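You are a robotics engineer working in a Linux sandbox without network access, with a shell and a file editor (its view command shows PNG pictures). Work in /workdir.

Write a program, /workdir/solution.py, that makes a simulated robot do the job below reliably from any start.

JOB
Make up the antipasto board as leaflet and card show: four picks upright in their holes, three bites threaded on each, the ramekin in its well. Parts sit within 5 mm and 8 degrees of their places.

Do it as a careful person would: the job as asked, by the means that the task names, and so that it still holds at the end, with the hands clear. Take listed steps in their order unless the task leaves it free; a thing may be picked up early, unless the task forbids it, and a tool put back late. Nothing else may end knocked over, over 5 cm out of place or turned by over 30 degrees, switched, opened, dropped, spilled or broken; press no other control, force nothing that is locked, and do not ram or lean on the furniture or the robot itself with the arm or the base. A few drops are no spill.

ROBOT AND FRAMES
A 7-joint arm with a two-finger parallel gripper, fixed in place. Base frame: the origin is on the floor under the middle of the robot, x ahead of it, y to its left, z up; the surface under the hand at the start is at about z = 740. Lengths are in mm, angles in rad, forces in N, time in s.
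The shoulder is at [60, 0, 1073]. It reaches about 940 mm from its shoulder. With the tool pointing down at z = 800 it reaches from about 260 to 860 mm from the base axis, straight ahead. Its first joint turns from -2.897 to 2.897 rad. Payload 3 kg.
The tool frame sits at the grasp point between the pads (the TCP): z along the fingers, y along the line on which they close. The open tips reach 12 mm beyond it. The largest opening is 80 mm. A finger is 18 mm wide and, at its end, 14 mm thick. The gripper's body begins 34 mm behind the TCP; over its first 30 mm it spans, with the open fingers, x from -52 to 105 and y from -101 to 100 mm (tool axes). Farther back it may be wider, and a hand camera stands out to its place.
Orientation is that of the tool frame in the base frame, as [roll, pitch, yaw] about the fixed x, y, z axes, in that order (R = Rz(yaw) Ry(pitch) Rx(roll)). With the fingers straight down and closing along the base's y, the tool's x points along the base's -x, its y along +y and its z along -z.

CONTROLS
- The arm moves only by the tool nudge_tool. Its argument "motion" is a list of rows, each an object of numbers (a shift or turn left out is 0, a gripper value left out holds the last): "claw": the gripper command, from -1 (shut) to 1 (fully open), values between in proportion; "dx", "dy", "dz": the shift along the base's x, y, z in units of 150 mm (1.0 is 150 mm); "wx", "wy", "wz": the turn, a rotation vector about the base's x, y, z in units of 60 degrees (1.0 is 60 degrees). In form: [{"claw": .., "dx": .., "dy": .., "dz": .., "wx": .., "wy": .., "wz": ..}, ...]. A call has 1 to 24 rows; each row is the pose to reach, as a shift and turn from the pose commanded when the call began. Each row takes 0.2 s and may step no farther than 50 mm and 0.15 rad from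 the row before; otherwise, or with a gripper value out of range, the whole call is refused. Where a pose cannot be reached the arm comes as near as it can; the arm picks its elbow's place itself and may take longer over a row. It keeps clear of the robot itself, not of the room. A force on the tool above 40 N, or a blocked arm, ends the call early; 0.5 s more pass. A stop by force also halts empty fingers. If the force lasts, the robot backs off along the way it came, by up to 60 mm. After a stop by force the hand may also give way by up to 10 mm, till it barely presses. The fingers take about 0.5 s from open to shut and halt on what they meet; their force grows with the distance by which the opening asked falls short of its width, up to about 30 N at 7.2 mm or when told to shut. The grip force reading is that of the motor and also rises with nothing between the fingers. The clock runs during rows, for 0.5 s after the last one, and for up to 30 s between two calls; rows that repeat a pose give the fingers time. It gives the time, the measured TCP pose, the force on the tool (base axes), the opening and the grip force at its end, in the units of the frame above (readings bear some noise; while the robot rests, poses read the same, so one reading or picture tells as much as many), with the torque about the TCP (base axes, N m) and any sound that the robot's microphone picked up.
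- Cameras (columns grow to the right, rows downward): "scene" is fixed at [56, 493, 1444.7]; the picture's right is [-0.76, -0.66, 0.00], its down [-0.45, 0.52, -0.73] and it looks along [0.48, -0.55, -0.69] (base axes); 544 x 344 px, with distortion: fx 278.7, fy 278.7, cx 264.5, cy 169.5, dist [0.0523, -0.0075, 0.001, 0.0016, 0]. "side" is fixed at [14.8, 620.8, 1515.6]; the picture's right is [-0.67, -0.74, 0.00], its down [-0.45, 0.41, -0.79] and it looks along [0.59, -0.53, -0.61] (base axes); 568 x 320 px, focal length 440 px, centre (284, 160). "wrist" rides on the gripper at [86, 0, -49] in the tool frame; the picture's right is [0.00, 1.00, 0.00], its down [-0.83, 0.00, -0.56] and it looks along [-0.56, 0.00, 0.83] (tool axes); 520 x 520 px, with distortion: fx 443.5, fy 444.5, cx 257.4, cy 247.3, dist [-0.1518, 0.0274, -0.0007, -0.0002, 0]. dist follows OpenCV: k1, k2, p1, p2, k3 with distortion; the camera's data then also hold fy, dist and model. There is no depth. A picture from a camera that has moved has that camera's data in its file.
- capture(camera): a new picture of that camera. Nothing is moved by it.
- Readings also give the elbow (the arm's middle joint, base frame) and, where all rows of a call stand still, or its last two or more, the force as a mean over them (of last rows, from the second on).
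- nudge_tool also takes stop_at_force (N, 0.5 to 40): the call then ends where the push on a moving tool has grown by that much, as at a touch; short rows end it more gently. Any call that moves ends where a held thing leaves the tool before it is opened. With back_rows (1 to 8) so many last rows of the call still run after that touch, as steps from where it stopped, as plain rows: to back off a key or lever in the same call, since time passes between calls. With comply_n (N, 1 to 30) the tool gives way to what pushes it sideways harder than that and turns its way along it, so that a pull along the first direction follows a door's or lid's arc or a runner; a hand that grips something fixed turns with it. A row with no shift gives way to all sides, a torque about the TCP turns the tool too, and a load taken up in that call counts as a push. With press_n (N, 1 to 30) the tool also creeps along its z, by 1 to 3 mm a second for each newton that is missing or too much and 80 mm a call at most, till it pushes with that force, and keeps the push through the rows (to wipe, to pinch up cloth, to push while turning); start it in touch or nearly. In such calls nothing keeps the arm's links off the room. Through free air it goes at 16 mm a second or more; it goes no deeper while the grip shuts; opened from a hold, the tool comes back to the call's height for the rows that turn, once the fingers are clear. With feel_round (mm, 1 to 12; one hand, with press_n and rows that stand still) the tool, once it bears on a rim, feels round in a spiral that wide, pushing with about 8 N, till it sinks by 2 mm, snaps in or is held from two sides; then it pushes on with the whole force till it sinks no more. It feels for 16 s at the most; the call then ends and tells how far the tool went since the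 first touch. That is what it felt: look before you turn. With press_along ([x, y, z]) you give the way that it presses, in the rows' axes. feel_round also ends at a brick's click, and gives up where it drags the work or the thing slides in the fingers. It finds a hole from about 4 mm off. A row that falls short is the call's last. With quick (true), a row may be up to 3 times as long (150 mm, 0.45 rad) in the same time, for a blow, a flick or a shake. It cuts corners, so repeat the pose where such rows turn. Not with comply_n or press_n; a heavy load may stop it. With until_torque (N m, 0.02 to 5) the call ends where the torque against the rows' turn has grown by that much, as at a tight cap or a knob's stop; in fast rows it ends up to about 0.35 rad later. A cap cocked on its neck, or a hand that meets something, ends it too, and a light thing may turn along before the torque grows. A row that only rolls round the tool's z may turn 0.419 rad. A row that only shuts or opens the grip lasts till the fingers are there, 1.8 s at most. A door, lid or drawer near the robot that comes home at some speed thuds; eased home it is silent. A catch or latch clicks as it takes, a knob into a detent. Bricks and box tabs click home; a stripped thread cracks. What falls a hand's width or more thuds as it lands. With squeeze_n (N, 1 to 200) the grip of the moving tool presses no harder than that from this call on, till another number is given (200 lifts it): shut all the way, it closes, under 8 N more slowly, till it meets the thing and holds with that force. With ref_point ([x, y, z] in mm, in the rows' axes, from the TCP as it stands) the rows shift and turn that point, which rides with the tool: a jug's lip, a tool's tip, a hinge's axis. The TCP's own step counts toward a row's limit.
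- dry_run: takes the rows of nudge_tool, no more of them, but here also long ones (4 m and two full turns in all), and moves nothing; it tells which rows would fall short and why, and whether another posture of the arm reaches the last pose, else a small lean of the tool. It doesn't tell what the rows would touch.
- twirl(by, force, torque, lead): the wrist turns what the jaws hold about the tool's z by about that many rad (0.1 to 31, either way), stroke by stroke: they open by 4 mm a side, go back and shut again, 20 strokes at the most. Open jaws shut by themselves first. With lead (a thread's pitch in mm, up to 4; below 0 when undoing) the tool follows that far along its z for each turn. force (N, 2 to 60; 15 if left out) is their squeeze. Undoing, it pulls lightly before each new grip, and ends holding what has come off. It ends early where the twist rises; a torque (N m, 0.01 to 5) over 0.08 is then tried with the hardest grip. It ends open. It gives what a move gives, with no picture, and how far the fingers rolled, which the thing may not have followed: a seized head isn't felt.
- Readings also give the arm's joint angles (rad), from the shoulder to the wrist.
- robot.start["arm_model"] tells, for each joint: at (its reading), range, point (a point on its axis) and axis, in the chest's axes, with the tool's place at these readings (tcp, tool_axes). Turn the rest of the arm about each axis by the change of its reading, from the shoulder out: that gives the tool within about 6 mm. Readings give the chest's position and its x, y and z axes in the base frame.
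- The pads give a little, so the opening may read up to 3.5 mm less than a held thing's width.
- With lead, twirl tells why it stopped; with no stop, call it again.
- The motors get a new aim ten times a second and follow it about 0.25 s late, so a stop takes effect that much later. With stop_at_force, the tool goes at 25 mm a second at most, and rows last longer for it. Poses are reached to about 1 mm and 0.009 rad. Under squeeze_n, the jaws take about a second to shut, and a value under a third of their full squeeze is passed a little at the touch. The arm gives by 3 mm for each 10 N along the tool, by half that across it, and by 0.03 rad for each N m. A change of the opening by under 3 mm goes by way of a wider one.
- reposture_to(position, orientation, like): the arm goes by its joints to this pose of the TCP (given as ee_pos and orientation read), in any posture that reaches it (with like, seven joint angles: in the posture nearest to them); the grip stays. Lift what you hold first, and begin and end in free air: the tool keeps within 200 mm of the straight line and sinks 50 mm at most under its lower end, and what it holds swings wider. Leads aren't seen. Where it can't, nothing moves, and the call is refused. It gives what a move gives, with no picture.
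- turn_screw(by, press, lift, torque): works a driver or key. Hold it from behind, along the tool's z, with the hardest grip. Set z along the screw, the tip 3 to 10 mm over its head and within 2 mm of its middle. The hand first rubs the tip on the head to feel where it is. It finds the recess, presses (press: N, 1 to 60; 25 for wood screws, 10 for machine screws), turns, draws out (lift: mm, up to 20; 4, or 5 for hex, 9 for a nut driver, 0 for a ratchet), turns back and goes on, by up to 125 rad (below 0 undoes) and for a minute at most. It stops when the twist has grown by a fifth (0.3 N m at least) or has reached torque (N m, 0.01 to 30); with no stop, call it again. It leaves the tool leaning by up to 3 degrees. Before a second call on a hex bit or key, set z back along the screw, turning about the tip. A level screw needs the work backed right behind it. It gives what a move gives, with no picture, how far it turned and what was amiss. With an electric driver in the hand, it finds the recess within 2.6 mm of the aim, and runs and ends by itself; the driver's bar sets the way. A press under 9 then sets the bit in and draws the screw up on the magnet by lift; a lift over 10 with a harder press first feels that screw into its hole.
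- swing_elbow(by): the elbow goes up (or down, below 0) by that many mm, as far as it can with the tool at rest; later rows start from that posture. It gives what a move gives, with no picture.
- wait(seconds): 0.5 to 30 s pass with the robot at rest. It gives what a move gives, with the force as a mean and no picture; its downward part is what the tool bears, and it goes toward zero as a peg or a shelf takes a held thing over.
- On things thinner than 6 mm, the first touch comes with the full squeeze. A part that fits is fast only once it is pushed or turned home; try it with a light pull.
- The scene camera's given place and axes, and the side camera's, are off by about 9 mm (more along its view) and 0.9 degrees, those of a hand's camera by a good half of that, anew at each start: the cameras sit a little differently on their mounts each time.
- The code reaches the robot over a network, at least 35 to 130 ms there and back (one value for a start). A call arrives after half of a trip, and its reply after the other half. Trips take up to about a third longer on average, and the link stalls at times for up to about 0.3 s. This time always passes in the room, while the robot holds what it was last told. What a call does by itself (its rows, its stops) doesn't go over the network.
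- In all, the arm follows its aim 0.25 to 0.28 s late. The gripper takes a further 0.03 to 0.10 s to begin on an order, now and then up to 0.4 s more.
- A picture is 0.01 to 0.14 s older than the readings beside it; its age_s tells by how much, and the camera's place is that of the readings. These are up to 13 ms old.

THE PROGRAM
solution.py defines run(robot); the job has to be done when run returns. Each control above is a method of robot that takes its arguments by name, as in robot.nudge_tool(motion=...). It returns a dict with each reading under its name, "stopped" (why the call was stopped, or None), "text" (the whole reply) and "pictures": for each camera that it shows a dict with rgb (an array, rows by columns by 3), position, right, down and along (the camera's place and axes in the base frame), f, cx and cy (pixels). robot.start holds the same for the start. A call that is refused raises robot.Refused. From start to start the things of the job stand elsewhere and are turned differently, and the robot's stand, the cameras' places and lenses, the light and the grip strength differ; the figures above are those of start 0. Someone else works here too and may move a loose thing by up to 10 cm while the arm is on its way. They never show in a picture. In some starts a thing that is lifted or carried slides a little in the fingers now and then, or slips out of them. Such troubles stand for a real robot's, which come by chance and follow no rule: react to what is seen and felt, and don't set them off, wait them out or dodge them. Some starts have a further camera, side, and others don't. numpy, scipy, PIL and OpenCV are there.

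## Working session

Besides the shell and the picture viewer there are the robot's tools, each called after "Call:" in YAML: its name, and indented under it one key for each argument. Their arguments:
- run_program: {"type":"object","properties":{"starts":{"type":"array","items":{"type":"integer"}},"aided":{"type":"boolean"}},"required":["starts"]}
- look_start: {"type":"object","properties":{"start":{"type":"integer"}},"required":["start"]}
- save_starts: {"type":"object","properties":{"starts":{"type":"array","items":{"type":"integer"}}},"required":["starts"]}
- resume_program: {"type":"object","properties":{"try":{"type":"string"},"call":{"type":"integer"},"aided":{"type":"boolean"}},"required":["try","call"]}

Start 0 reads:
time_s: 0.0
ee_pos: [385.5, -294.6, 1024.9]
orientation: [3.142, 0.0, -3.141]
wrist_force: [0.5, -0.9, -0.6]
ft_torque: [-0.01, 0.02, 0.0]
opening: 80.1
gripper_force: 0.0
joint angles: [0.131, -0.4, -0.84, 2.478, -0.36, 0.969, -0.459]
elbow: [-5.1, -69.0, 1388.6]
chest position: [0.0, -0.1, 1073.0]
chest axes: [[1.0, 0.0, 0.0], [0.0, 1.0, 0.0], [0.0, 0.0, 1.0]]
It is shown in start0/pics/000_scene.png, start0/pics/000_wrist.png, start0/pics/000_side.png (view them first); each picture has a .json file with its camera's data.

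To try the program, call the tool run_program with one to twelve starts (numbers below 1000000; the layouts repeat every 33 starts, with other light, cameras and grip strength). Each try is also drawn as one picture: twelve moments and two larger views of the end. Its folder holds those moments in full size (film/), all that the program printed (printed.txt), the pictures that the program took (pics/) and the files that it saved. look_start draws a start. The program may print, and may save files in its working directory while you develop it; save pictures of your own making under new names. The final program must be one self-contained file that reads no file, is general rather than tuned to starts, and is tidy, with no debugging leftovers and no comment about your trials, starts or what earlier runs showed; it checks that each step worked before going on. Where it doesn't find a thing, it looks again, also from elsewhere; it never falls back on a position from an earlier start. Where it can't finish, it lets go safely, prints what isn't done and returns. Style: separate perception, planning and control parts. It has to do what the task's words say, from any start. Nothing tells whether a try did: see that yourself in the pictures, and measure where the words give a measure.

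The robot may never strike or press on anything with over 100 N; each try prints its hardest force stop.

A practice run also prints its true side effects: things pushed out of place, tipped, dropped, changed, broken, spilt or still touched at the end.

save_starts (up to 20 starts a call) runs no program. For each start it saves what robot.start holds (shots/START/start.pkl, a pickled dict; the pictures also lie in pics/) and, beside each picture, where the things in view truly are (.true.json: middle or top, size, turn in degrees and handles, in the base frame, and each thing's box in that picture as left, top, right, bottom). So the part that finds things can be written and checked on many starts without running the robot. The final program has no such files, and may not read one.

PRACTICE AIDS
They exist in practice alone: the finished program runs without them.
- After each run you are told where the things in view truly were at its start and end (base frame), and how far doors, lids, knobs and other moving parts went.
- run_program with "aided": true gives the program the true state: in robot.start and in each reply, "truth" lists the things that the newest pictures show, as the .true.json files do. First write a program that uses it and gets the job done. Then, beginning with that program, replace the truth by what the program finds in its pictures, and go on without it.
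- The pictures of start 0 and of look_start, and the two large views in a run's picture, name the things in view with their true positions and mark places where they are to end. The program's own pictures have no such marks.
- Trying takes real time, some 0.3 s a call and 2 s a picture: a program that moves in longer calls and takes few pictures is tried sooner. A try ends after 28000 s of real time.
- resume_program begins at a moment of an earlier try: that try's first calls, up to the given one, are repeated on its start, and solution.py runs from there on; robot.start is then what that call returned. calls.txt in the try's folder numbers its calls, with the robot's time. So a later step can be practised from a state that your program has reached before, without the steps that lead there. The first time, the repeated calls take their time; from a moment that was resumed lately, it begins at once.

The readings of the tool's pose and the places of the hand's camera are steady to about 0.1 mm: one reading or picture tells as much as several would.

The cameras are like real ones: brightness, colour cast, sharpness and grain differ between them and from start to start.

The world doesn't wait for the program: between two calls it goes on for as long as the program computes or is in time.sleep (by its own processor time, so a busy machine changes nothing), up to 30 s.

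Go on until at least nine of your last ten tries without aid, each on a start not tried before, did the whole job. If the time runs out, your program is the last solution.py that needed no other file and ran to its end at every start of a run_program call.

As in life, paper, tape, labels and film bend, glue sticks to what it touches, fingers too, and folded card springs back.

```bash
cd /workdir; ls -laR . | head -50; cat start0/pics/*.json; nproc; python3 -c "import cv2, numpy, scipy; print(cv2.__version__, numpy.__version__, scipy.__version__)"
```

```text
.:
total 16
drwxr-xr-x  4 agent agent 4096 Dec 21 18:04 .
drwxr-xr-x 22 root  root  4096 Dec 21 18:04 ..
drwxr-xr-x  2 agent agent 4096 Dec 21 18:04 pics
drwxr-xr-x  3 agent agent 4096 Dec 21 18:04 start0

./pics:
total 8
drwxr-xr-x 2 agent agent 4096 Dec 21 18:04 .
drwxr-xr-x 4 agent agent 4096 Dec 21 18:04 ..

./start0:
total 12
drwxr-xr-x 3 agent agent 4096 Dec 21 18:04 .
drwxr-xr-x 4 agent agent 4096 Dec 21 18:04 ..
drwxr-xr-x 2 agent agent 4096 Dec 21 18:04 pics

./start0/pics:
total 832
drwxr-xr-x 2 agent agent   4096 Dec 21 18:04 .
drwxr-xr-x 3 agent agent   4096 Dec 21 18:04 ..
-rw-r--r-- 1 agent agent    271 Jan  1  1970 000_scene.json
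-rw-r--r-- 1 agent agent 260379 Jan  1  1970 000_scene.png
-rw-r--r-- 1 agent agent    196 Jan  1  1970 000_side.json
-rw-r--r-- 1 agent agent 281282 Jan  1  1970 000_side.png
-rw-r--r-- 1 agent agent    276 Jan  1  1970 000_wrist.json
-rw-r--r-- 1 agent agent 286512 Jan  1  1970 000_wrist.png
{"position": [56.0, 493.0, 1444.7], "right": [-0.7553, -0.6554, 0.0], "down": [-0.451, 0.5198, -0.7255], "along": [0.4755, -0.548, -0.6882], "f": 278.7, "cx": 264.5, "cy": 169.5, "fy": 278.7, "dist": [0.0523, -0.0075, 0.001, 0.0016, 0], "model": "radial", "age_s": 0.102}{"position": [14.8, 620.8, 1515.6], "right": [-0.6718, -0.7408, 0.0], "down": [-0.4517, 0.4096, -0.7925], "along": [0.5871, -0.5324, -0.6098], "f": 439.6, "cx": 284.0, "cy": 160.0, "age_s": 0.105}{"position": [298.9, -294.2, 1074.3], "right": [0.0016, 1.0, -0.0007], "down": [0.8271, -0.0009, 0.5621], "along": [0.5621, -0.0015, -0.8271], "f": 443.5, "cx": 257.4, "cy": 247.3, "fy": 444.5, "dist": [-0.1518, 0.0274, -0.0007, -0.0002, 0], "model": "radial", "age_s": 0.096}2
4.12.0 2.3.5 1.16.1
```

View /workdir/start0/pics/000_scene.png

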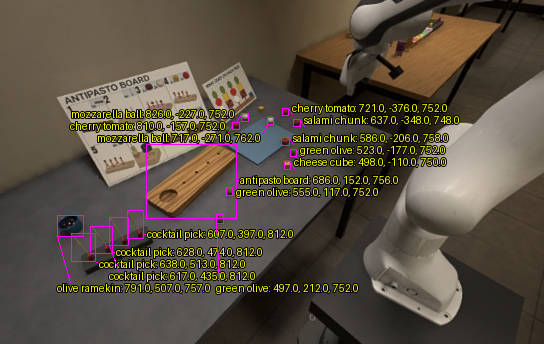

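View /workdir/start0/pics/000_wrist.png

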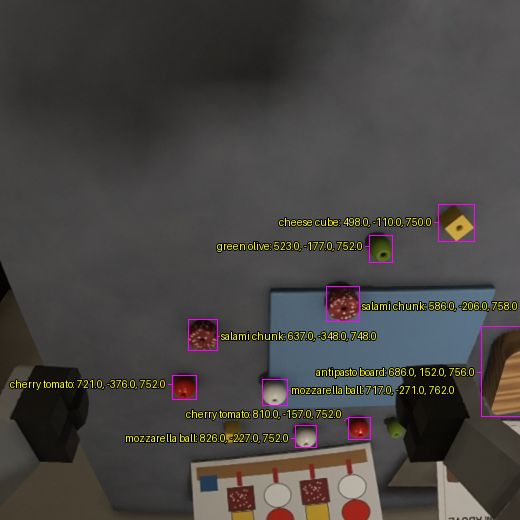

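View /workdir/start0/pics/000_side.png

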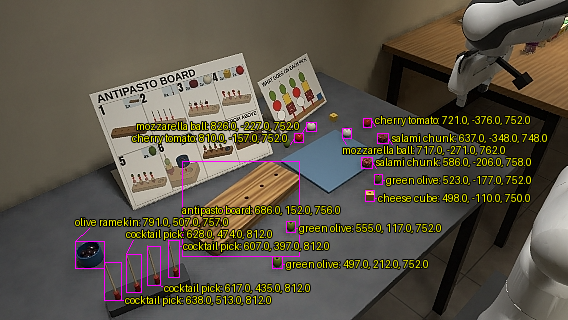

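Call:
save_starts:
  starts: [0,1,2,3,4,5,6,7,8,9,10,11,12,13,14,15,16,17,18,19]

```text
shots/0: start.pkl, pics/000_scene.true.json, pics/000_wrist.true.json, pics/000_side.true.json
shots/1: start.pkl, pics/000_scene.true.json, pics/000_wrist.true.json, pics/000_side.true.json
shots/2: start.pkl, pics/000_scene.true.json, pics/000_wrist.true.json, pics/000_side.true.json
shots/3: start.pkl, pics/000_scene.true.json, pics/000_wrist.true.json, pics/000_side.true.json
shots/4: start.pkl, pics/000_scene.true.json, pics/000_wrist.true.json, pics/000_side.true.json
shots/5: start.pkl, pics/000_scene.true.json, pics/000_wrist.true.json, pics/000_side.true.json
shots/6: start.pkl, pics/000_scene.true.json, pics/000_wrist.true.json, pics/000_side.true.json
shots/7: start.pkl, pics/000_scene.true.json, pics/000_wrist.true.json, pics/000_side.true.json
shots/8: start.pkl, pics/000_scene.true.json, pics/000_wrist.true.json, pics/000_side.true.json
shots/9: start.pkl, pics/000_scene.true.json, pics/000_wrist.true.json, pics/000_side.true.json
shots/10: start.pkl, pics/000_scene.true.json, pics/000_wrist.true.json, pics/000_side.true.json
shots/11: start.pkl, pics/000_scene.true.json, pics/000_wrist.true.json, pics/000_side.true.json
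shots/12: start.pkl, pics/000_scene.true.json, pics/000_wrist.true.json, pics/000_side.true.json
shots/13: start.pkl, pics/000_scene.true.json, pics/000_wrist.true.json, pics/000_side.true.json
shots/14: start.pkl, pics/000_scene.true.json, pics/000_wrist.true.json, pics/000_side.true.json
shots/15: start.pkl, pics/000_scene.true.json, pics/000_wrist.true.json, pics/000_side.true.json
shots/16: start.pkl, pics/000_scene.true.json, pics/000_wrist.true.json, pics/000_side.true.json
shots/17: start.pkl, pics/000_scene.true.json, pics/000_wrist.true.json, pics/000_side.true.json
shots/18: start.pkl, pics/000_scene.true.json, pics/000_wrist.true.json, pics/000_side.true.json
shots/19: start.pkl, pics/000_scene.true.json, pics/000_wrist.true.json, pics/000_side.true.json
```

Call:
look_start:
  start: 1

```text
time_s: 0.0
ee_pos: [468.4, -90.2, 1044.7]
orientation: [3.142, 0.0, 3.141]
wrist_force: [0.0, 0.2, 0.7]
ft_torque: [-0.01, -0.01, 0.02]
opening: 80.0
gripper_force: 0.1
joint angles: [-0.197, -0.361, -0.021, 2.524, -0.009, 0.977, -0.211]
elbow: [21.4, 5.3, 1399.9]
chest position: [0.1, 0.1, 1073.2]
chest axes: [[1.0, 0.0, 0.0], [0.0, 1.0, 0.0], [0.0, 0.0, 1.0]]
pictures: runs/002_start1/pics/000_scene.png, runs/002_start1/pics/000_wrist.png, runs/002_start1/pics/000_side.png
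```

```bash
cd /workdir; ls shots/0 shots/0/pics; python3 - <<'E'
import pickle, json
s=pickle.load(open('shots/0/start.pkl','rb'))
for k,v in s.items():
    if k=='pictures':
        for c,p in v.items(): print(c,{a:(b if a!='rgb' else b.shape) for a,b in p.items()})
    else: print(k,v)
for c in ['scene','wrist','side']:
    print(c); 
    d=json.load(open(f'shots/0/pics/000_{c}.true.json'))
    print(json.dumps(d)[:6000])
E
```

```text
shots/0:
pics
start.pkl

shots/0/pics:
000_scene.json
000_scene.png
000_scene.true.json
000_side.json
000_side.png
000_side.true.json
000_wrist.json
000_wrist.png
000_wrist.true.json
stopped None
text time_s: 0.0
ee_pos: [385.5, -294.6, 1024.9]
orientation: [3.142, 0.0, -3.141]
wrist_force: [0.5, -0.9, -0.6]
ft_torque: [-0.01, 0.02, 0.0]
opening: 80.1
gripper_force: 0.0
joint angles: [0.131, -0.4, -0.84, 2.478, -0.36, 0.969, -0.459]
elbow: [-5.1, -69.0, 1388.6]
chest position: [0.0, -0.1, 1073.0]
chest axes: [[1.0, 0.0, 0.0], [0.0, 1.0, 0.0], [0.0, 0.0, 1.0]]
time_s 0.0
ee_pos [385.5, -294.6, 1024.9]
orientation [3.142, 0.0, -3.141]
wrist_force [0.5, -0.9, -0.6]
ft_torque [-0.01, 0.02, 0.0]
opening 80.1
gripper_force 0.0
joint angles [0.131, -0.4, -0.84, 2.478, -0.36, 0.969, -0.459]
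elbow [-5.1, -69.0, 1388.6]
chest position [0.0, -0.1, 1073.0]
chest axes [[1.0, 0.0, 0.0], [0.0, 1.0, 0.0], [0.0, 0.0, 1.0]]
scene {'position': array([  56. ,  493. , 1444.7]), 'right': array([-0.7553, -0.6554,  0.    ]), 'down': array([-0.451 ,  0.5198, -0.7255]), 'along': array([ 0.4755, -0.548 , -0.6882]), 'f': 278.7, 'cx': 264.5, 'cy': 169.5, 'fy': 278.7, 'dist': array([ 0.0523, -0.0075,  0.001 ,  0.0016,  0.    ]), 'model': 'radial', 'age_s': 0.102, 'rgb': (344, 544, 3)}
wrist {'position': array([ 298.9, -294.2, 1074.3]), 'right': array([ 1.6e-03,  1.0e+00, -7.0e-04]), 'down': array([ 0.8271, -0.0009,  0.5621]), 'along': array([ 0.5621, -0.0015, -0.8271]), 'f': 443.5, 'cx': 257.4, 'cy': 247.3, 'fy': 444.5, 'dist': array([-0.1518,  0.0274, -0.0007, -0.0002,  0.    ]), 'model': 'radial', 'age_s': 0.096, 'rgb': (520, 520, 3)}
side {'position': array([  14.8,  620.8, 1515.6]), 'right': array([-0.6718, -0.7408,  0.    ]), 'down': array([-0.4517,  0.4096, -0.7925]), 'along': array([ 0.5871, -0.5324, -0.6098]), 'f': 439.6, 'cx': 284.0, 'cy': 160.0, 'age_s': 0.105, 'rgb': (320, 568, 3)}
arm_model {'at': [0.1302, -0.4002, -0.83898, 2.47889, -0.35901, 0.96936, -0.4585], 'range': [[-2.86234, 2.86234], [-1.72788, 1.72788], [-2.86234, 2.86234], [0.10472, 3.03687], [-2.86234, 2.86234], [-0.57596, 3.12414], [-3.64774, 2.07694]], 'point': [[60.0, 0.0, 0.0], [60.0, 0.0, 0.0], [-62.1, -16.0, 291.0], [-3.7, -70.2, 312.5], [306.5, -255.7, 158.9], [306.5, -255.7, 158.9], [385.4, -294.6, 51.9]], 'axis': [[0.0, 0.0, 1.0], [-0.1298, 0.9915, 0.0], [-0.3862, -0.0506, 0.921], [0.5927, 0.7515, 0.2898], [0.7394, -0.3649, -0.5659], [0.4426, 0.8967, 0.0002], [0.0, 0.0002, -1.0]], 'slides': [False, False, False, False, False, False, False], 'tcp': [385.4, -294.6, -48.1], 'tool_axes': [[-1.0, 0.0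, 0.0], [0.0, 1.0, 0.0002], [0.0, 0.0002, -1.0]]}
scene
{"time_s": 0.0, "things": [{"name": "antipasto board", "centre": [686.0, 152.0, 756.0], "size": [320.0, 119.0, 32.0], "yaw": 99.0, "tilt": 0, "foot_top_z": [740.0, 772.0], "box": [146, 144, 236, 218]}, {"name": "cocktail pick", "centre": [638.0, 513.0, 812.0], "size": [10.0, 10.0, 125.0], "yaw": -105.0, "tilt": 0, "foot_top_z": [750.0, 875.0], "box": [71, 233, 95, 261]}, {"name": "cocktail pick", "centre": [628.0, 474.0, 812.0], "size": [10.0, 10.0, 125.0], "yaw": -105.0, "tilt": 0, "foot_top_z": [750.0, 875.0], "box": [90, 226, 112, 253]}, {"name": "cocktail pick", "centre": [617.0, 435.0, 812.0], "size": [10.0, 10.0, 125.0], "yaw": -105.0, "tilt": 0, "foot_top_z": [750.0, 875.0], "box": [109, 217, 128, 245]}, {"name": "cocktail pick", "centre": [607.0, 397.0, 812.0], "size": [10.0, 10.0, 125.0], "yaw": -105.0, "tilt": 0, "foot_top_z": [750.0, 875.0], "box": [127, 210, 143, 238]}, {"name": "olive ramekin", "centre": [791.0, 507.0, 757.0], "size": [52.0, 52.0, 34.0], "yaw": 7.0, "tilt": 0, "foot_top_z": [740.0, 774.0], "box": [57, 215, 83, 236]}, {"name": "mozzarella ball", "centre": [717.0, -271.0, 762.0], "size": [28.0, 27.0, 25.0], "yaw": -9.0, "tilt": 0, "foot_top_z": [750.0, 775.0], "box": [267, 117, 273, 124]}, {"name": "cherry tomato", "centre": [721.0, -376.0, 752.0], "size": [26.0, 25.0, 24.0], "yaw": -49.0, "tilt": 0, "foot_top_z": [740.0, 764.0], "box": [282, 108, 288, 115]}, {"name": "green olive", "centre": [523.0, -177.0, 752.0], "size": [20.0, 19.0, 25.0], "yaw": -41.0, "tilt": 0, "foot_top_z": [740.0, 765.0], "box": [290, 149, 296, 156]}, {"name": "salami chunk", "centre": [586.0, -206.0, 758.0], "size": [32.0, 30.0, 16.0], "yaw": -76.0, "tilt": 0, "foot_top_z": [750.0, 766.0], "box": [281, 137, 289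, 145]}, {"name": "cheese cube", "centre": [498.0, -110.0, 750.0], "size": [20.0, 20.0, 20.0], "yaw": -133.0, "tilt": 0, "foot_top_z": [740.0, 760.0], "box": [284, 161, 290, 169]}, {"name": "green olive", "centre": [497.0, 212.0, 752.0], "size": [20.0, 19.0, 25.0], "yaw": -100.0, "tilt": 0, "foot_top_z": [740.0, 765.0], "box": [216, 214, 223, 223]}, {"name": "mozzarella ball", "centre": [826.0, -227.0, 752.0], "size": [28.0, 27.0, 25.0], "yaw": -163.0, "tilt": 0, "foot_top_z": [740.0, 765.0], "box": [241, 113, 248, 121]}, {"name": "cherry tomato", "centre": [810.0, -157.0, 752.0], "size": [26.0, 25.0, 24.0], "yaw": 47.0, "tilt": 0, "foot_top_z": [740.0, 764.0], "box": [232, 122, 239, 129]}, {"name": "green olive", "centre": [555.0, 117.0, 752.0], "size": [20.0, 19.0, 25.0], "yaw": -175.0, "tilt": 0, "foot_top_z": [740.0, 765.0], "box": [226, 187, 232, 195]}, {"name": "salami chunk", "centre": [637.0, -348.0, 748.0], "size": [32.0, 30.0, 16.0], "yaw": 129.0, "tilt": 0, "foot_top_z": [740.0, 756.0], "box": [293, 119, 300, 126]}]}
wrist
{"time_s": 0.0, "things": [{"name": "antipasto board", "centre": [686.0, 152.0, 756.0], "size": [320.0, 119.0, 32.0], "yaw": 99.0, "tilt": 0, "foot_top_z": [740.0, 772.0], "box": [481, 326, 546, 416]}, {"name": "cocktail pick", "centre": [638.0, 513.0, 812.0], "size": [10.0, 10.0, 125.0], "yaw": -105.0, "tilt": 0, "foot_top_z": [750.0, 875.0]}, {"name": "cocktail pick", "centre": [628.0, 474.0, 812.0], "size": [10.0, 10.0, 125.0], "yaw": -105.0, "tilt": 0, "foot_top_z": [750.0, 875.0]}, {"name": "cocktail pick", "centre": [617.0, 435.0, 812.0], "size": [10.0, 10.0, 125.0], "yaw": -105.0, "tilt": 0, "foot_top_z": [750.0, 875.0]}, {"name": "cocktail pick", "centre": [607.0, 397.0, 812.0], "size": [10.0, 10.0, 125.0], "yaw": -105.0, "tilt": 0,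 "foot_top_z": [750.0, 875.0]}, {"name": "olive ramekin", "centre": [791.0, 507.0, 757.0], "size": [52.0, 52.0, 34.0], "yaw": 7.0, "tilt": 0, "foot_top_z": [740.0, 774.0]}, {"name": "mozzarella ball", "centre": [717.0, -271.0, 762.0], "size": [28.0, 27.0, 25.0], "yaw": -9.0, "tilt": 0, "foot_top_z": [750.0, 775.0], "box": [262, 379, 287, 405]}, {"name": "cherry tomato", "centre": [721.0, -376.0, 752.0], "size": [26.0, 25.0, 24.0], "yaw": -49.0, "tilt": 0, "foot_top_z": [740.0, 764.0], "box": [172, 375, 196, 399]}, {"name": "green olive", "centre": [523.0, -177.0, 752.0], "size": [20.0, 19.0, 25.0], "yaw": -41.0, "tilt": 0, "foot_top_z": [740.0, 765.0], "box": [369, 235, 392, 262]}, {"name": "salami chunk", "centre": [586.0, -206.0, 758.0], "size": [32.0, 30.0, 16.0], "yaw": -76.0, "tilt": 0, "foot_top_z": [750.0, 766.0], "box": [326, 286, 359, 321]}, {"name": "cheese cube", "centre": [498.0, -110.0, 750.0], "size": [20.0, 20.0, 20.0], "yaw": -133.0, "tilt": 0, "foot_top_z": [740.0, 760.0], "box": [438, 204, 474, 241]}, {"name": "green olive", "centre": [497.0, 212.0, 752.0], "size": [20.0, 19.0, 25.0], "yaw": -100.0, "tilt": 0, "foot_top_z": [740.0, 765.0]}, {"name": "mozzarella ball", "centre": [826.0, -227.0, 752.0], "size": [28.0, 27.0, 25.0], "yaw": -163.0, "tilt": 0, "foot_top_z": [740.0, 765.0], "box": [295, 425, 316, 447]}, {"name": "cherry tomato", "centre": [810.0, -157.0, 752.0], "size": [26.0, 25.0, 24.0], "yaw": 47.0, "tilt": 0, "foot_top_z": [740.0, 764.0], "box": [348, 417, 370, 439]}, {"name": "green olive", "centre": [555.0, 117.0, 752.0], "size": [20.0, 19.0, 25.0], "yaw": -175.0, "tilt": 0, "foot_top_z": [740.0, 765.0]}, {"name": "salami chunk", "centre": [637.0, -348.0, 748.0], "size": [32.0, 30.0, 16.0], "yaw": 129.0, "tilt": 0, "foot_top_z": [740.0,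 756.0], "box": [188, 319, 217, 350]}]}
side
{"time_s": 0.0, "things": [{"name": "antipasto board", "centre": [686.0, 152.0, 756.0], "size": [320.0, 119.0, 32.0], "yaw": 99.0, "tilt": 0, "foot_top_z": [740.0, 772.0], "box": [182, 161, 299, 256]}, {"name": "cocktail pick", "centre": [638.0, 513.0, 812.0], "size": [10.0, 10.0, 125.0], "yaw": -105.0, "tilt": 0, "foot_top_z": [750.0, 875.0], "box": [104, 262, 121, 300]}, {"name": "cocktail pick", "centre": [628.0, 474.0, 812.0], "size": [10.0, 10.0, 125.0], "yaw": -105.0, "tilt": 0, "foot_top_z": [750.0, 875.0], "box": [126, 254, 141, 292]}, {"name": "cocktail pick", "centre": [617.0, 435.0, 812.0], "size": [10.0, 10.0, 125.0], "yaw": -105.0, "tilt": 0, "foot_top_z": [750.0, 875.0], "box": [147, 246, 160, 285]}, {"name": "cocktail pick", "centre": [607.0, 397.0, 812.0], "size": [10.0, 10.0, 125.0], "yaw": -105.0, "tilt": 0, "foot_top_z": [750.0, 875.0], "box": [168, 240, 179, 277]}, {"name": "olive ramekin", "centre": [791.0, 507.0, 757.0], "size": [52.0, 52.0, 34.0], "yaw": 7.0, "tilt": 0, "foot_top_z": [740.0, 774.0], "box": [75, 241, 104, 268]}, {"name": "mozzarella ball", "centre": [717.0, -271.0, 762.0], "size": [28.0, 27.0, 25.0], "yaw": -9.0, "tilt": 0, "foot_top_z": [750.0, 775.0], "box": [342, 128, 351, 138]}, {"name": "cherry tomato", "centre": [721.0, -376.0, 752.0], "size": [26.0, 25.0, 24.0], "yaw": -49.0, "tilt": 0, "foot_top_z": [740.0, 764.0], "box": [363, 118, 371, 127]}, {"name": "green olive", "centre": [523.0, -177.0, 752.0], "size": [20.0, 19.0, 25.0], "yaw": -41.0, "tilt": 0, "foot_top_z": [740.0, 765.0], "box": [374, 174, 382, 184]}, {"name": "salami chunk", "centre": [586.0, -206.0, 758.0], "size": [32.0, 30.0, 16.0], "yaw": -76.0, "tilt": 0, "foot_top_z": [750.0, 766.0], "box": [361, 157, 372, 168]},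 {"name": "cheese cube", "centre": [498.0, -110.0, 750.0], "size": [20.0, 20.0, 20.0], "yaw": -133.0, "tilt": 0, "foot_top_z": [740.0, 760.0], "box": [365, 190, 374, 201]}, {"name": "green olive", "centre": [497.0, 212.0, 752.0], "size": [20.0, 19.0, 25.0], "yaw": -100.0, "tilt": 0, "foot_top_z": [740.0, 765.0], "box": [272, 256, 282, 268]}, {"name": "mozzarella ball", "centre": [826.0, -227.0, 752.0], "size": [28.0, 27.0, 25.0], "yaw": -163.0, "tilt": 0, "foot_top_z": [740.0, 765.0], "box": [306, 122, 316, 131]}, {"name": "cherry tomato", "centre": [810.0, -157.0, 752.0], "size": [26.0, 25.0, 24.0], "yaw": 47.0, "tilt": 0, "foot_top_z": [740.0, 764.0], "box": [294, 133, 303, 142]}, {"name": "green olive", "centre": [555.0, 117.0, 752.0], "size": [20.0, 19.0, 25.0], "yaw": -175.0, "tilt": 0, "foot_top_z": [740.0, 765.0], "box": [286, 221, 295, 232]}, {"name": "salami chunk", "centre": [637.0, -348.0, 748.0], "size": [32.0, 30.0, 16.0], "yaw": 129.0, "tilt": 0, "foot_top_z": [740.0, 756.0], "box": [377, 133, 388, 143]}]}
```

View /workdir/runs/002_start1/pics/000_side.png

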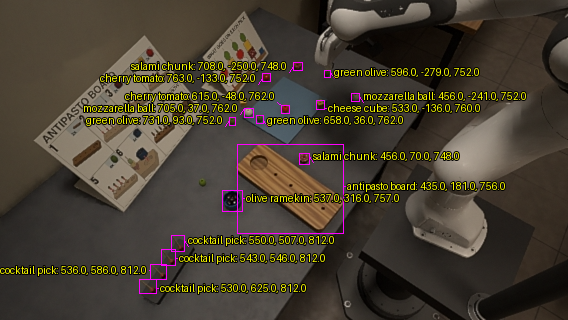

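```bash
cd /workdir; mkdir -p v; python3 - <<'E'
import pickle, cv2, numpy as np
for cam,sc in (('side',1.0),('scene',1.0)):
  ims=[]
  for i in range(20):
    s=pickle.load(open(f'shots/{i}/start.pkl','rb'))
    p=s['pictures'].get(cam)
    if p is None: print(i,'no',cam); continue
    im=p['rgb'][:,:,::-1].copy()
    print(i,cam,im.shape, np.round(p['position']), p['f'], s['ee_pos'])
    im=cv2.resize(im,(600,360))
    cv2.putText(im,str(i),(5,25),0,0.9,(0,255,255),2)
    ims.append(im)
  for k in range(0,len(ims),9):
    g=ims[k:k+9]
    while len(g)<9: g.append(np.zeros_like(ims[0]))
    cv2.imwrite(f'v/{cam}_{k//9}.png',np.vstack([np.hstack(g[r*3:r*3+3]) for r in range(3)]))
s=pickle.load(open(f'shots/0/start.pkl','rb'))
cv2.imwrite('v/a.png',cv2.resize(s['pictures']['side']['rgb'][:,:,::-1],None,fx=3,fy=3,interpolation=cv2.INTER_CUBIC))
E
```

```text
0 side (320, 568, 3) [  15.  621. 1516.] 439.6 [385.5, -294.6, 1024.9]
1 side (320, 568, 3) [ 139.  606. 1725.] 370.8 [468.4, -90.2, 1044.7]
2 side (320, 568, 3) [ -76. -886. 1740.] 439.6 [545.0, -37.5, 1034.3]
3 side (320, 568, 3) [-299. -652. 1543.] 439.6 [462.2, -207.0, 1088.4]
4 side (320, 568, 3) [ 143.  811. 1496.] 387.1 [439.1, -224.9, 1001.4]
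5 side (320, 568, 3) [ 315. -760. 1427.] 400.3 [483.5, -39.7, 1000.5]
6 side (320, 568, 3) [-584.  527. 1402.] 439.1 [444.5, 65.4, 1093.1]
7 side (320, 568, 3) [  30.  760. 1539.] 439.6 [472.9, -108.8, 994.2]
8 side (320, 568, 3) [  14. -587. 1525.] 439.6 [456.1, 306.2, 1003.1]
9 side (320, 568, 3) [   8.  684. 1655.] 312.1 [500.4, 207.9, 1079.2]
10 side (320, 568, 3) [   59. -1017.  1539.] 439.6 [464.0, 307.1, 1063.1]
11 side (320, 568, 3) [  44. -786. 1774.] 439.6 [384.0, 407.4, 988.0]
12 side (320, 568, 3) [-245. -570. 1993.] 439.6 [201.9, -351.4, 1011.2]
13 side (320, 568, 3) [ 152. -600. 1360.] 416.8 [524.3, 195.4, 1018.1]
14 side (320, 568, 3) [  52.  542. 1555.] 439.6 [377.6, -223.2, 1036.6]
15 side (320, 568, 3) [ 150. -708. 1493.] 409.9 [373.4, 291.5, 1054.0]
16 side (320, 568, 3) [  45.  506. 1584.] 439.6 [408.5, -212.5, 1067.2]
17 side (320, 568, 3) [ -43.  882. 1599.] 439.6 [382.9, -199.0, 987.9]
18 side (320, 568, 3) [ -62.  647. 1440.] 430.0 [457.7, -161.1, 989.3]
19 side (320, 568, 3) [  73.  550. 1685.] 430.4 [439.8, -230.8, 1057.6]
0 scene (344, 544, 3) [  56.  493. 1445.] 278.7 [385.5, -294.6, 1024.9]
1 scene (344, 544, 3) [  54.  640. 1446.] 192.7 [468.4, -90.2, 1044.7]
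2 scene (344, 544, 3) [ 229. -647. 1445.] 204.0 [545.0, -37.5, 1034.3]
3 scene (344, 544, 3) [  56. -493. 1445.] 262.5 [462.2, -207.0, 1088.4]
4 scene (344, 544, 3) [ 221.  640. 1285.] 212.3 [439.1, -224.9, 1001.4]
5 scene (344, 544, 3) [ 227.  643. 1285.] 231.9 [483.5, -39.7, 1000.5]
6 scene (344, 544, 3) [ 400. -638. 1291.] 248.9 [444.5, 65.4, 1093.1]
7 scene (344, 544, 3) [  55.  643. 1444.] 210.7 [472.9, -108.8, 994.2]
8 scene (344, 544, 3) [ 225. -494. 1444.] 237.1 [456.1, 306.2, 1003.1]
9 scene (344, 544, 3) [  53.  644. 1442.] 208.4 [500.4, 207.9, 1079.2]
10 scene (344, 544, 3) [  52. -491. 1444.] 228.1 [464.0, 307.1, 1063.1]
11 scene (344, 544, 3) [ 402. -491. 1285.] 237.9 [384.0, 407.4, 988.0]
12 scene (344, 544, 3) [ 226.  492. 1285.] 252.8 [201.9, -351.4, 1011.2]
13 scene (344, 544, 3) [ 405. -492. 1285.] 280.5 [524.3, 195.4, 1018.1]
14 scene (344, 544, 3) [  55.  641. 1446.] 273.0 [377.6, -223.2, 1036.6]
15 scene (344, 544, 3) [ 222. -492. 1444.] 253.4 [373.4, 291.5, 1054.0]
16 scene (344, 544, 3) [  52.  639. 1447.] 209.2 [408.5, -212.5, 1067.2]
17 scene (344, 544, 3) [  63.  641. 1446.] 215.1 [382.9, -199.0, 987.9]
18 scene (344, 544, 3) [  52. -489. 1288.] 188.8 [457.7, -161.1, 989.3]
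19 scene (344, 544, 3) [ 397.  495. 1442.] 177.2 [439.8, -230.8, 1057.6]
```

View /workdir/v/a.png

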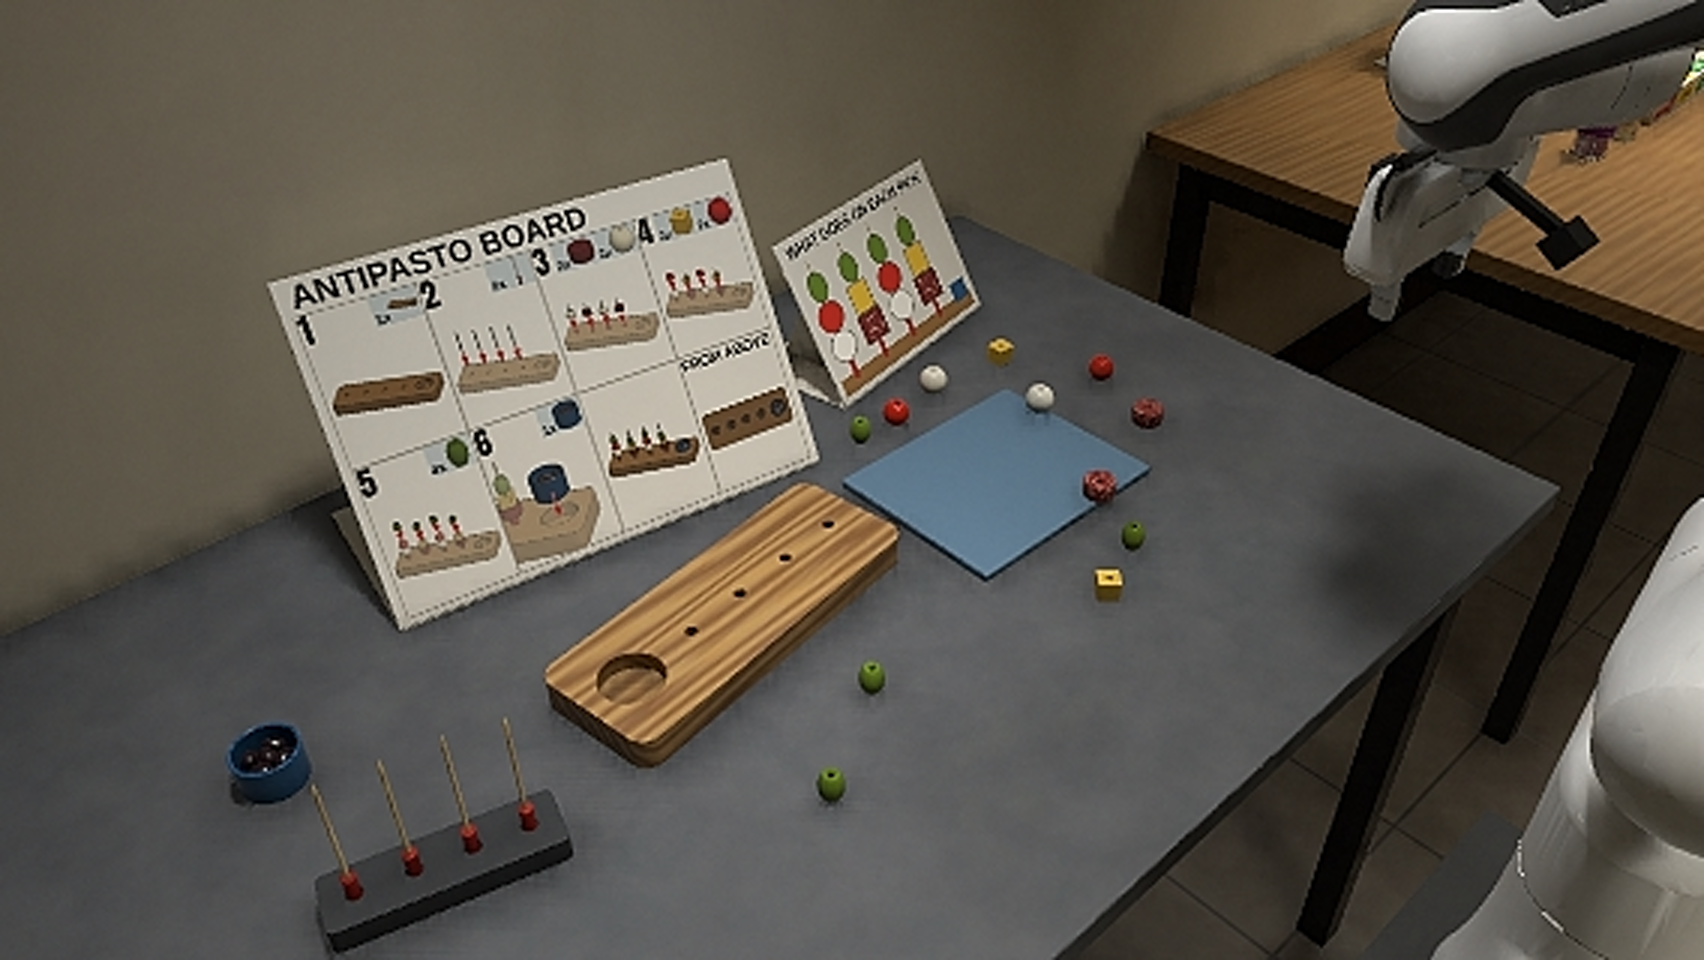

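View /workdir/v/scene_0.png

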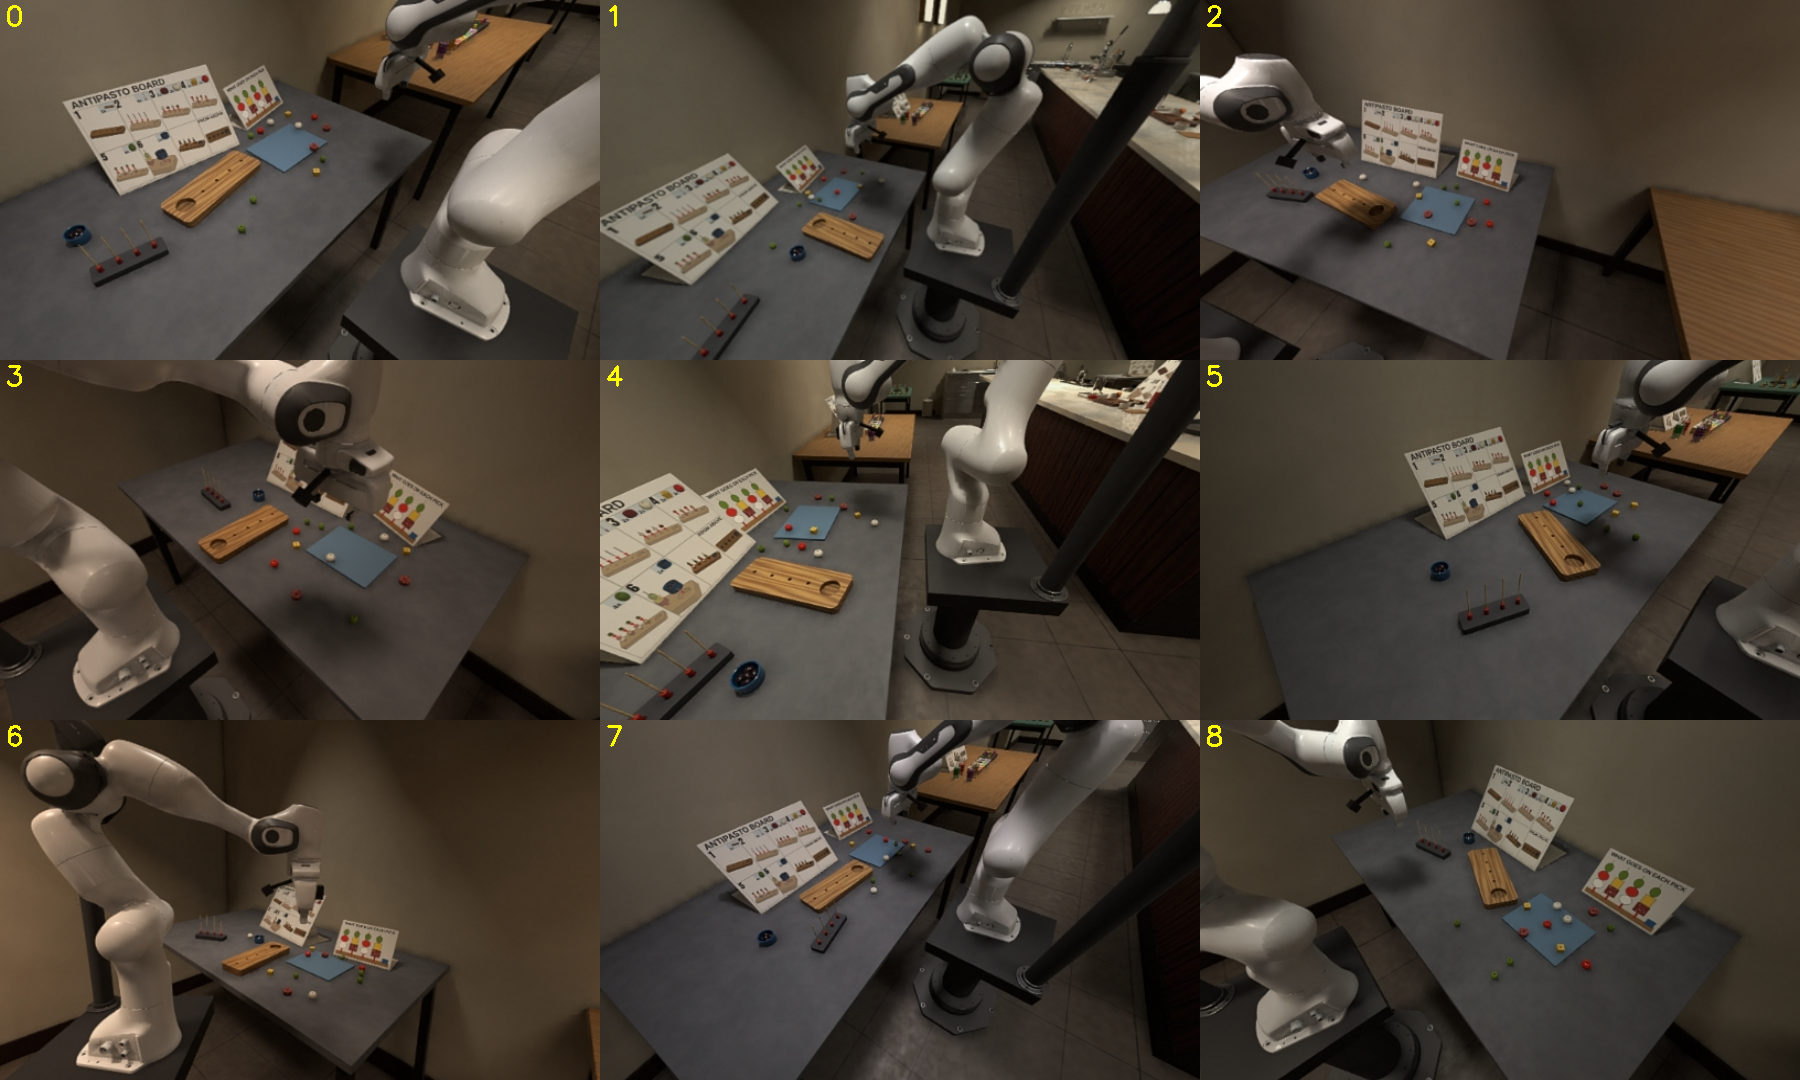

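Call:
save_starts:
  starts: [20,21,22,23,24,25,26,27,28,29,30,31,32,33,34,35,36,37,38,39]

```text
shots/20: start.pkl, pics/000_scene.true.json, pics/000_wrist.true.json, pics/000_side.true.json
shots/21: start.pkl, pics/000_scene.true.json, pics/000_wrist.true.json, pics/000_side.true.json
shots/22: start.pkl, pics/000_scene.true.json, pics/000_wrist.true.json, pics/000_side.true.json
shots/23: start.pkl, pics/000_scene.true.json, pics/000_wrist.true.json, pics/000_side.true.json
shots/24: start.pkl, pics/000_scene.true.json, pics/000_wrist.true.json, pics/000_side.true.json
shots/25: start.pkl, pics/000_scene.true.json, pics/000_wrist.true.json, pics/000_side.true.json
shots/26: start.pkl, pics/000_scene.true.json, pics/000_wrist.true.json, pics/000_side.true.json
shots/27: start.pkl, pics/000_scene.true.json, pics/000_wrist.true.json, pics/000_side.true.json
shots/28: start.pkl, pics/000_scene.true.json, pics/000_wrist.true.json, pics/000_side.true.json
shots/29: start.pkl, pics/000_scene.true.json, pics/000_wrist.true.json, pics/000_side.true.json
shots/30: start.pkl, pics/000_scene.true.json, pics/000_wrist.true.json, pics/000_side.true.json
shots/31: start.pkl, pics/000_scene.true.json, pics/000_wrist.true.json, pics/000_side.true.json
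shots/32: start.pkl, pics/000_scene.true.json, pics/000_wrist.true.json, pics/000_side.true.json
shots/33: start.pkl, pics/000_scene.true.json, pics/000_wrist.true.json, pics/000_side.true.json
shots/34: start.pkl, pics/000_scene.true.json, pics/000_wrist.true.json, pics/000_side.true.json
shots/35: start.pkl, pics/000_scene.true.json, pics/000_wrist.true.json, pics/000_side.true.json
shots/36: start.pkl, pics/000_scene.true.json, pics/000_wrist.true.json, pics/000_side.true.json
shots/37: start.pkl, pics/000_scene.true.json, pics/000_wrist.true.json, pics/000_side.true.json
shots/38: start.pkl, pics/000_scene.true.json, pics/000_wrist.true.json, pics/000_side.true.json
shots/39: start.pkl, pics/000_scene.true.json, pics/000_wrist.true.json, pics/000_side.true.json
```

```bash
cd /workdir; python3 - <<'E'
import pickle, cv2, numpy as np, json, os
for cam,sc in (('side',1.0),):
  ims=[]
  for i in range(40):
    if not os.path.exists(f'shots/{i}/start.pkl'): continue
    s=pickle.load(open(f'shots/{i}/start.pkl','rb'))
    p=s['pictures'].get(cam)
    if p is None: print(i,'no',cam); p=s['pictures']['scene']
    im=p['rgb'][:,:,::-1].copy()
    im=cv2.resize(im,(900,510),interpolation=cv2.INTER_CUBIC)
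    cv2.putText(im,str(i),(5,25),0,0.9,(0,255,255),2)
    ims.append(im)
  for k in range(0,len(ims),6):
    g=ims[k:k+6]
    while len(g)<6: g.append(np.zeros_like(ims[0]))
    cv2.imwrite(f'v/{cam}_{k//6}.png',np.vstack([np.hstack(g[r*2:r*2+2]) for r in range(3)]))
for i in range(40):
    if not os.path.exists(f'shots/{i}/start.pkl'): continue
    d=json.load(open(f'shots/{i}/pics/000_scene.true.json'))['things']
    b=[t for t in d if 'board' in t['name']]
    p=[t for t in d if 'pick' in t['name']]
    r=[t for t in d if 'ramekin' in t['name']]
    o=[t for t in d if t not in b+p+r]
    c=np.array([t['centre'] for t in o])
    print(i,[ (t['centre'],t['size'],t['yaw']) for t in b],[t['centre'][:2] for t in p][::3],[t['centre'] for t in r],len(o),c.min(0),c.max(0), np.hypot(c[:,0],c[:,1]).max().round(), set(t['tilt'] for t in d))
E
```

```text
0 [([686.0, 152.0, 756.0], [320.0, 119.0, 32.0], 99.0)] [[638.0, 513.0], [607.0, 397.0]] [[791.0, 507.0, 757.0]] 10 [ 497. -376.  748.] [826. 212. 762.] 857.0 {0}
1 [([435.0, 181.0, 756.0], [320.0, 119.0, 32.0], -3.0)] [[530.0, 625.0], [550.0, 507.0]] [[537.0, 316.0, 757.0]] 10 [ 456. -279.  748.] [763.  93. 762.] 775.0 {0}
2 [([586.0, 58.0, 756.0], [320.0, 119.0, 32.0], -98.0)] [[525.0, 402.0], [546.0, 284.0]] [[663.0, 383.0, 757.0]] 10 [ 467. -477.  748.] [805. 152. 760.] 874.0 {0}
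3 [([491.0, 171.0, 756.0], [320.0, 119.0, 32.0], -179.0)] [[541.0, 495.0], [532.0, 376.0]] [[673.0, 324.0, 757.0]] 10 [ 423. -333.  748.] [821.  66. 762.] 857.0 {0}
4 [([543.0, 223.0, 756.0], [320.0, 119.0, 32.0], 170.0)] [[664.0, 549.0], [620.0, 437.0]] [[526.0, 470.0, 757.0]] 10 [ 362. -306.  748.] [756.  90. 762.] 778.0 {0, 25}
5 [([545.0, 75.0, 756.0], [320.0, 119.0, 32.0], 155.0)] [[498.0, 459.0], [453.0, 348.0]] [[677.0, 417.0, 757.0]] 10 [ 378. -417.  748.] [ 762. -118.  762.] 827.0 {0}
6 [([283.0, 508.0, 756.0], [320.0, 119.0, 32.0], 51.0)] [[-54.0, 788.0], [62.0, 757.0]] [[266.0, 726.0, 757.0]] 10 [210. 206. 748.] [724. 789. 762.] 849.0 {0, 90}
7 [([604.0, 158.0, 756.0], [320.0, 119.0, 32.0], -96.0)] [[453.0, 425.0], [478.0, 307.0]] [[621.0, 499.0, 757.0]] 10 [ 379. -299.  748.] [760. 109. 762.] 807.0 {0, 90, 180}
8 [([681.0, 91.0, 756.0], [320.0, 119.0, 32.0], -115.0)] [[588.0, 448.0], [620.0, 332.0]] [[766.0, 352.0, 757.0]] 10 [ 449. -378.  748.] [832. -23. 762.] 882.0 {0}
9 [([364.0, 512.0, 756.0], [320.0, 119.0, 32.0], 43.0)] [[182.0, 744.0], [287.0, 686.0]] [[425.0, 778.0, 757.0]] 10 [468. 169. 748.] [836. 514. 762.] 866.0 {0, 90}
10 [([569.0, 71.0, 756.0], [320.0, 119.0, 32.0], 8.0)] [[507.0, 380.0], [529.0, 262.0]] [[753.0, 289.0, 757.0]] 10 [ 454. -369.  748.] [852. -51. 762.] 894.0 {0}
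11 [([574.0, 127.0, 756.0], [320.0, 119.0, 32.0], -6.0)] [[687.0, 456.0], [719.0, 340.0]] [[489.0, 347.0, 757.0]] 10 [ 419. -313.  750.] [760. -87. 762.] 809.0 {0}
12 [([583.0, -232.0, 756.0], [320.0, 119.0, 32.0], 142.0)] [[891.0, -191.0], [784.0, -245.0]] [[641.0, 24.0, 757.0]] 10 [ 214. -743.  748.] [ 538. -305.  762.] 799.0 {0, 30}
13 [([602.0, 71.0, 756.0], [320.0, 119.0, 32.0], -177.0)] [[683.0, 361.0], [664.0, 242.0]] [[446.0, 277.0, 757.0]] 10 [ 465. -373.  748.] [838. -49. 762.] 844.0 {0}
14 [([569.0, 117.0, 756.0], [320.0, 119.0, 32.0], 86.0)] [[556.0, 441.0], [541.0, 322.0]] [[633.0, 342.0, 757.0]] 10 [ 408. -307.  748.] [772.  31. 762.] 783.0 {0, 90}
15 [([484.0, 34.0, 756.0], [320.0, 119.0, 32.0], -17.0)] [[535.0, 303.0], [540.0, 183.0]] [[508.0, 499.0, 757.0]] 10 [ 350. -466.  748.] [758.  23. 762.] 795.0 {0}
16 [([516.0, 144.0, 756.0], [320.0, 119.0, 32.0], 176.0)] [[468.0, 384.0], [436.0, 268.0]] [[605.0, 398.0, 757.0]] 10 [ 446. -381.  748.] [768.   1. 762.] 784.0 {0, 90}
17 [([706.0, 151.0, 756.0], [320.0, 119.0, 32.0], -91.0)] [[697.0, 502.0], [750.0, 394.0]] [[444.0, 363.0, 757.0]] 10 [ 482. -350.  748.] [861. 186. 762.] 917.0 {0}
18 [([515.0, 232.0, 756.0], [320.0, 119.0, 32.0], 8.0)] [[553.0, 470.0], [602.0, 360.0]] [[704.0, 418.0, 757.0]] 10 [ 393. -334.  748.] [755. 165. 762.] 803.0 {0}
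19 [([604.0, 111.0, 756.0], [320.0, 119.0, 32.0], 84.0)] [[682.0, 489.0], [666.0, 370.0]] [[540.0, 393.0, 757.0]] 10 [ 403. -364.  748.] [833. 166. 762.] 908.0 {0}
20 [([319.0, 434.0, 756.0], [320.0, 119.0, 32.0], -165.0), ([624.0, 327.0, 745.0], [235.0, 190.0, 10.0], -45.0)] [[245.0, 774.0]] [[420.0, 678.0, 757.0]] 12 [433.  81. 748.] [764. 568. 762.] 855.0 {0, 29}
21 [([593.0, 150.0, 756.0], [320.0, 119.0, 32.0], -90.0)] [[550.0, 488.0], [545.0, 369.0]] [[434.0, 197.0, 757.0]] 10 [ 448. -368.  748.] [816. 171. 762.] 818.0 {0, 27}
22 [([554.0, 263.0, 756.0], [320.0, 119.0, 32.0], 94.0)] [[499.0, 585.0], [457.0, 472.0]] [[630.0, 504.0, 757.0]] 10 [ 470. -237.  748.] [831. 303. 762.] 831.0 {0, 27}
23 [([632.0, 108.0, 756.0], [320.0, 119.0, 32.0], -89.0)] [[568.0, 451.0], [559.0, 331.0]] [[695.0, 328.0, 757.0]] 10 [ 429. -365.  752.] [827.  63. 760.] 847.0 {0}
24 [([513.0, 173.0, 756.0], [320.0, 119.0, 32.0], 12.0)] [[502.0, 456.0], [557.0, 349.0]] [[661.0, 380.0, 757.0]] 10 [ 494. -431.  748.] [778. -27. 762.] 847.0 {0}
25 [([698.0, 150.0, 756.0], [320.0, 119.0, 32.0], 85.0)] [[599.0, 489.0], [576.0, 371.0]] [[717.0, 388.0, 757.0]] 10 [ 438. -358.  748.] [849. -13. 762.] 897.0 {0}
26 [([552.0, 166.0, 756.0], [320.0, 119.0, 32.0], 175.0)] [[502.0, 461.0], [482.0, 343.0]] [[681.0, 411.0, 757.0]] 10 [ 366. -383.  748.] [774.  52. 753.] 820.0 {0, 22}
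27 [([382.0, 367.0, 756.0], [320.0, 119.0, 32.0], 97.0)] [[232.0, 741.0], [344.0, 699.0]] [[175.0, 586.0, 757.0]] 10 [472.  52. 748.] [870. 543. 762.] 907.0 {0}
28 [([548.0, 101.0, 756.0], [320.0, 119.0, 32.0], 38.0)] [[638.0, 426.0], [587.0, 317.0]] [[680.0, 512.0, 757.0]] 10 [ 425. -313.  748.] [860. -92. 762.] 865.0 {0, 90}
29 [([559.0, 268.0, 756.0], [320.0, 119.0, 32.0], 167.0)] [[582.0, 541.0], [530.0, 433.0]] [[753.0, 498.0, 757.0]] 10 [ 393. -319.  748.] [763. 124. 752.] 776.0 {0, 180}
30 [([467.0, 277.0, 756.0], [320.0, 119.0, 32.0], 141.0)] [[616.0, 604.0], [613.0, 484.0]] [[735.0, 418.0, 757.0]] 10 [ 478. -291.  748.] [760. 129. 762.] 788.0 {0, 90}
31 [([480.0, 203.0, 756.0], [320.0, 119.0, 32.0], 5.0)] [[608.0, 539.0], [592.0, 420.0]] [[480.0, 440.0, 757.0]] 10 [ 441. -376.  748.] [766.  61. 762.] 803.0 {0}
32 [([593.0, 100.0, 756.0], [320.0, 119.0, 32.0], -90.0)] [[599.0, 454.0], [598.0, 334.0]] [[676.0, 414.0, 757.0]] 10 [ 401. -419.  748.] [851.  -4. 762.] 860.0 {0}
33 [([686.0, 152.0, 756.0], [320.0, 119.0, 32.0], 99.0)] [[637.0, 513.0], [607.0, 397.0]] [[790.0, 507.0, 757.0]] 10 [ 497. -376.  748.] [826. 212. 762.] 857.0 {0}
34 [([435.0, 181.0, 756.0], [320.0, 119.0, 32.0], -3.0)] [[543.0, 546.0]] [[537.0, 316.0, 757.0]] 12 [ 456. -279.  748.] [763. 322. 762.] 775.0 {0}
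35 [([586.0, 58.0, 756.0], [320.0, 119.0, 32.0], -98.0)] [[525.0, 402.0], [546.0, 284.0]] [[663.0, 383.0, 757.0]] 10 [ 467. -477.  748.] [805. 152. 760.] 874.0 {0}
36 [([491.0, 171.0, 756.0], [320.0, 119.0, 32.0], -179.0)] [[541.0, 495.0], [532.0, 376.0]] [[673.0, 324.0, 757.0]] 10 [ 423. -333.  748.] [821.  66. 762.] 857.0 {0}
37 [([543.0, 223.0, 756.0], [320.0, 119.0, 32.0], 170.0)] [[664.0, 549.0], [620.0, 437.0]] [[526.0, 470.0, 757.0]] 10 [ 362. -306.  748.] [756.  90. 762.] 778.0 {0, 25}
38 [([545.0, 75.0, 756.0], [320.0, 119.0, 32.0], 155.0)] [[498.0, 459.0], [453.0, 348.0]] [[677.0, 417.0, 757.0]] 10 [ 378. -417.  748.] [ 762. -118.  762.] 827.0 {0}
39 [([283.0, 508.0, 756.0], [320.0, 119.0, 32.0], 51.0)] [[-54.0, 788.0], [62.0, 757.0]] [[266.0, 726.0, 757.0]] 10 [210. 206. 748.] [724. 789. 762.] 849.0 {0, 90}
```

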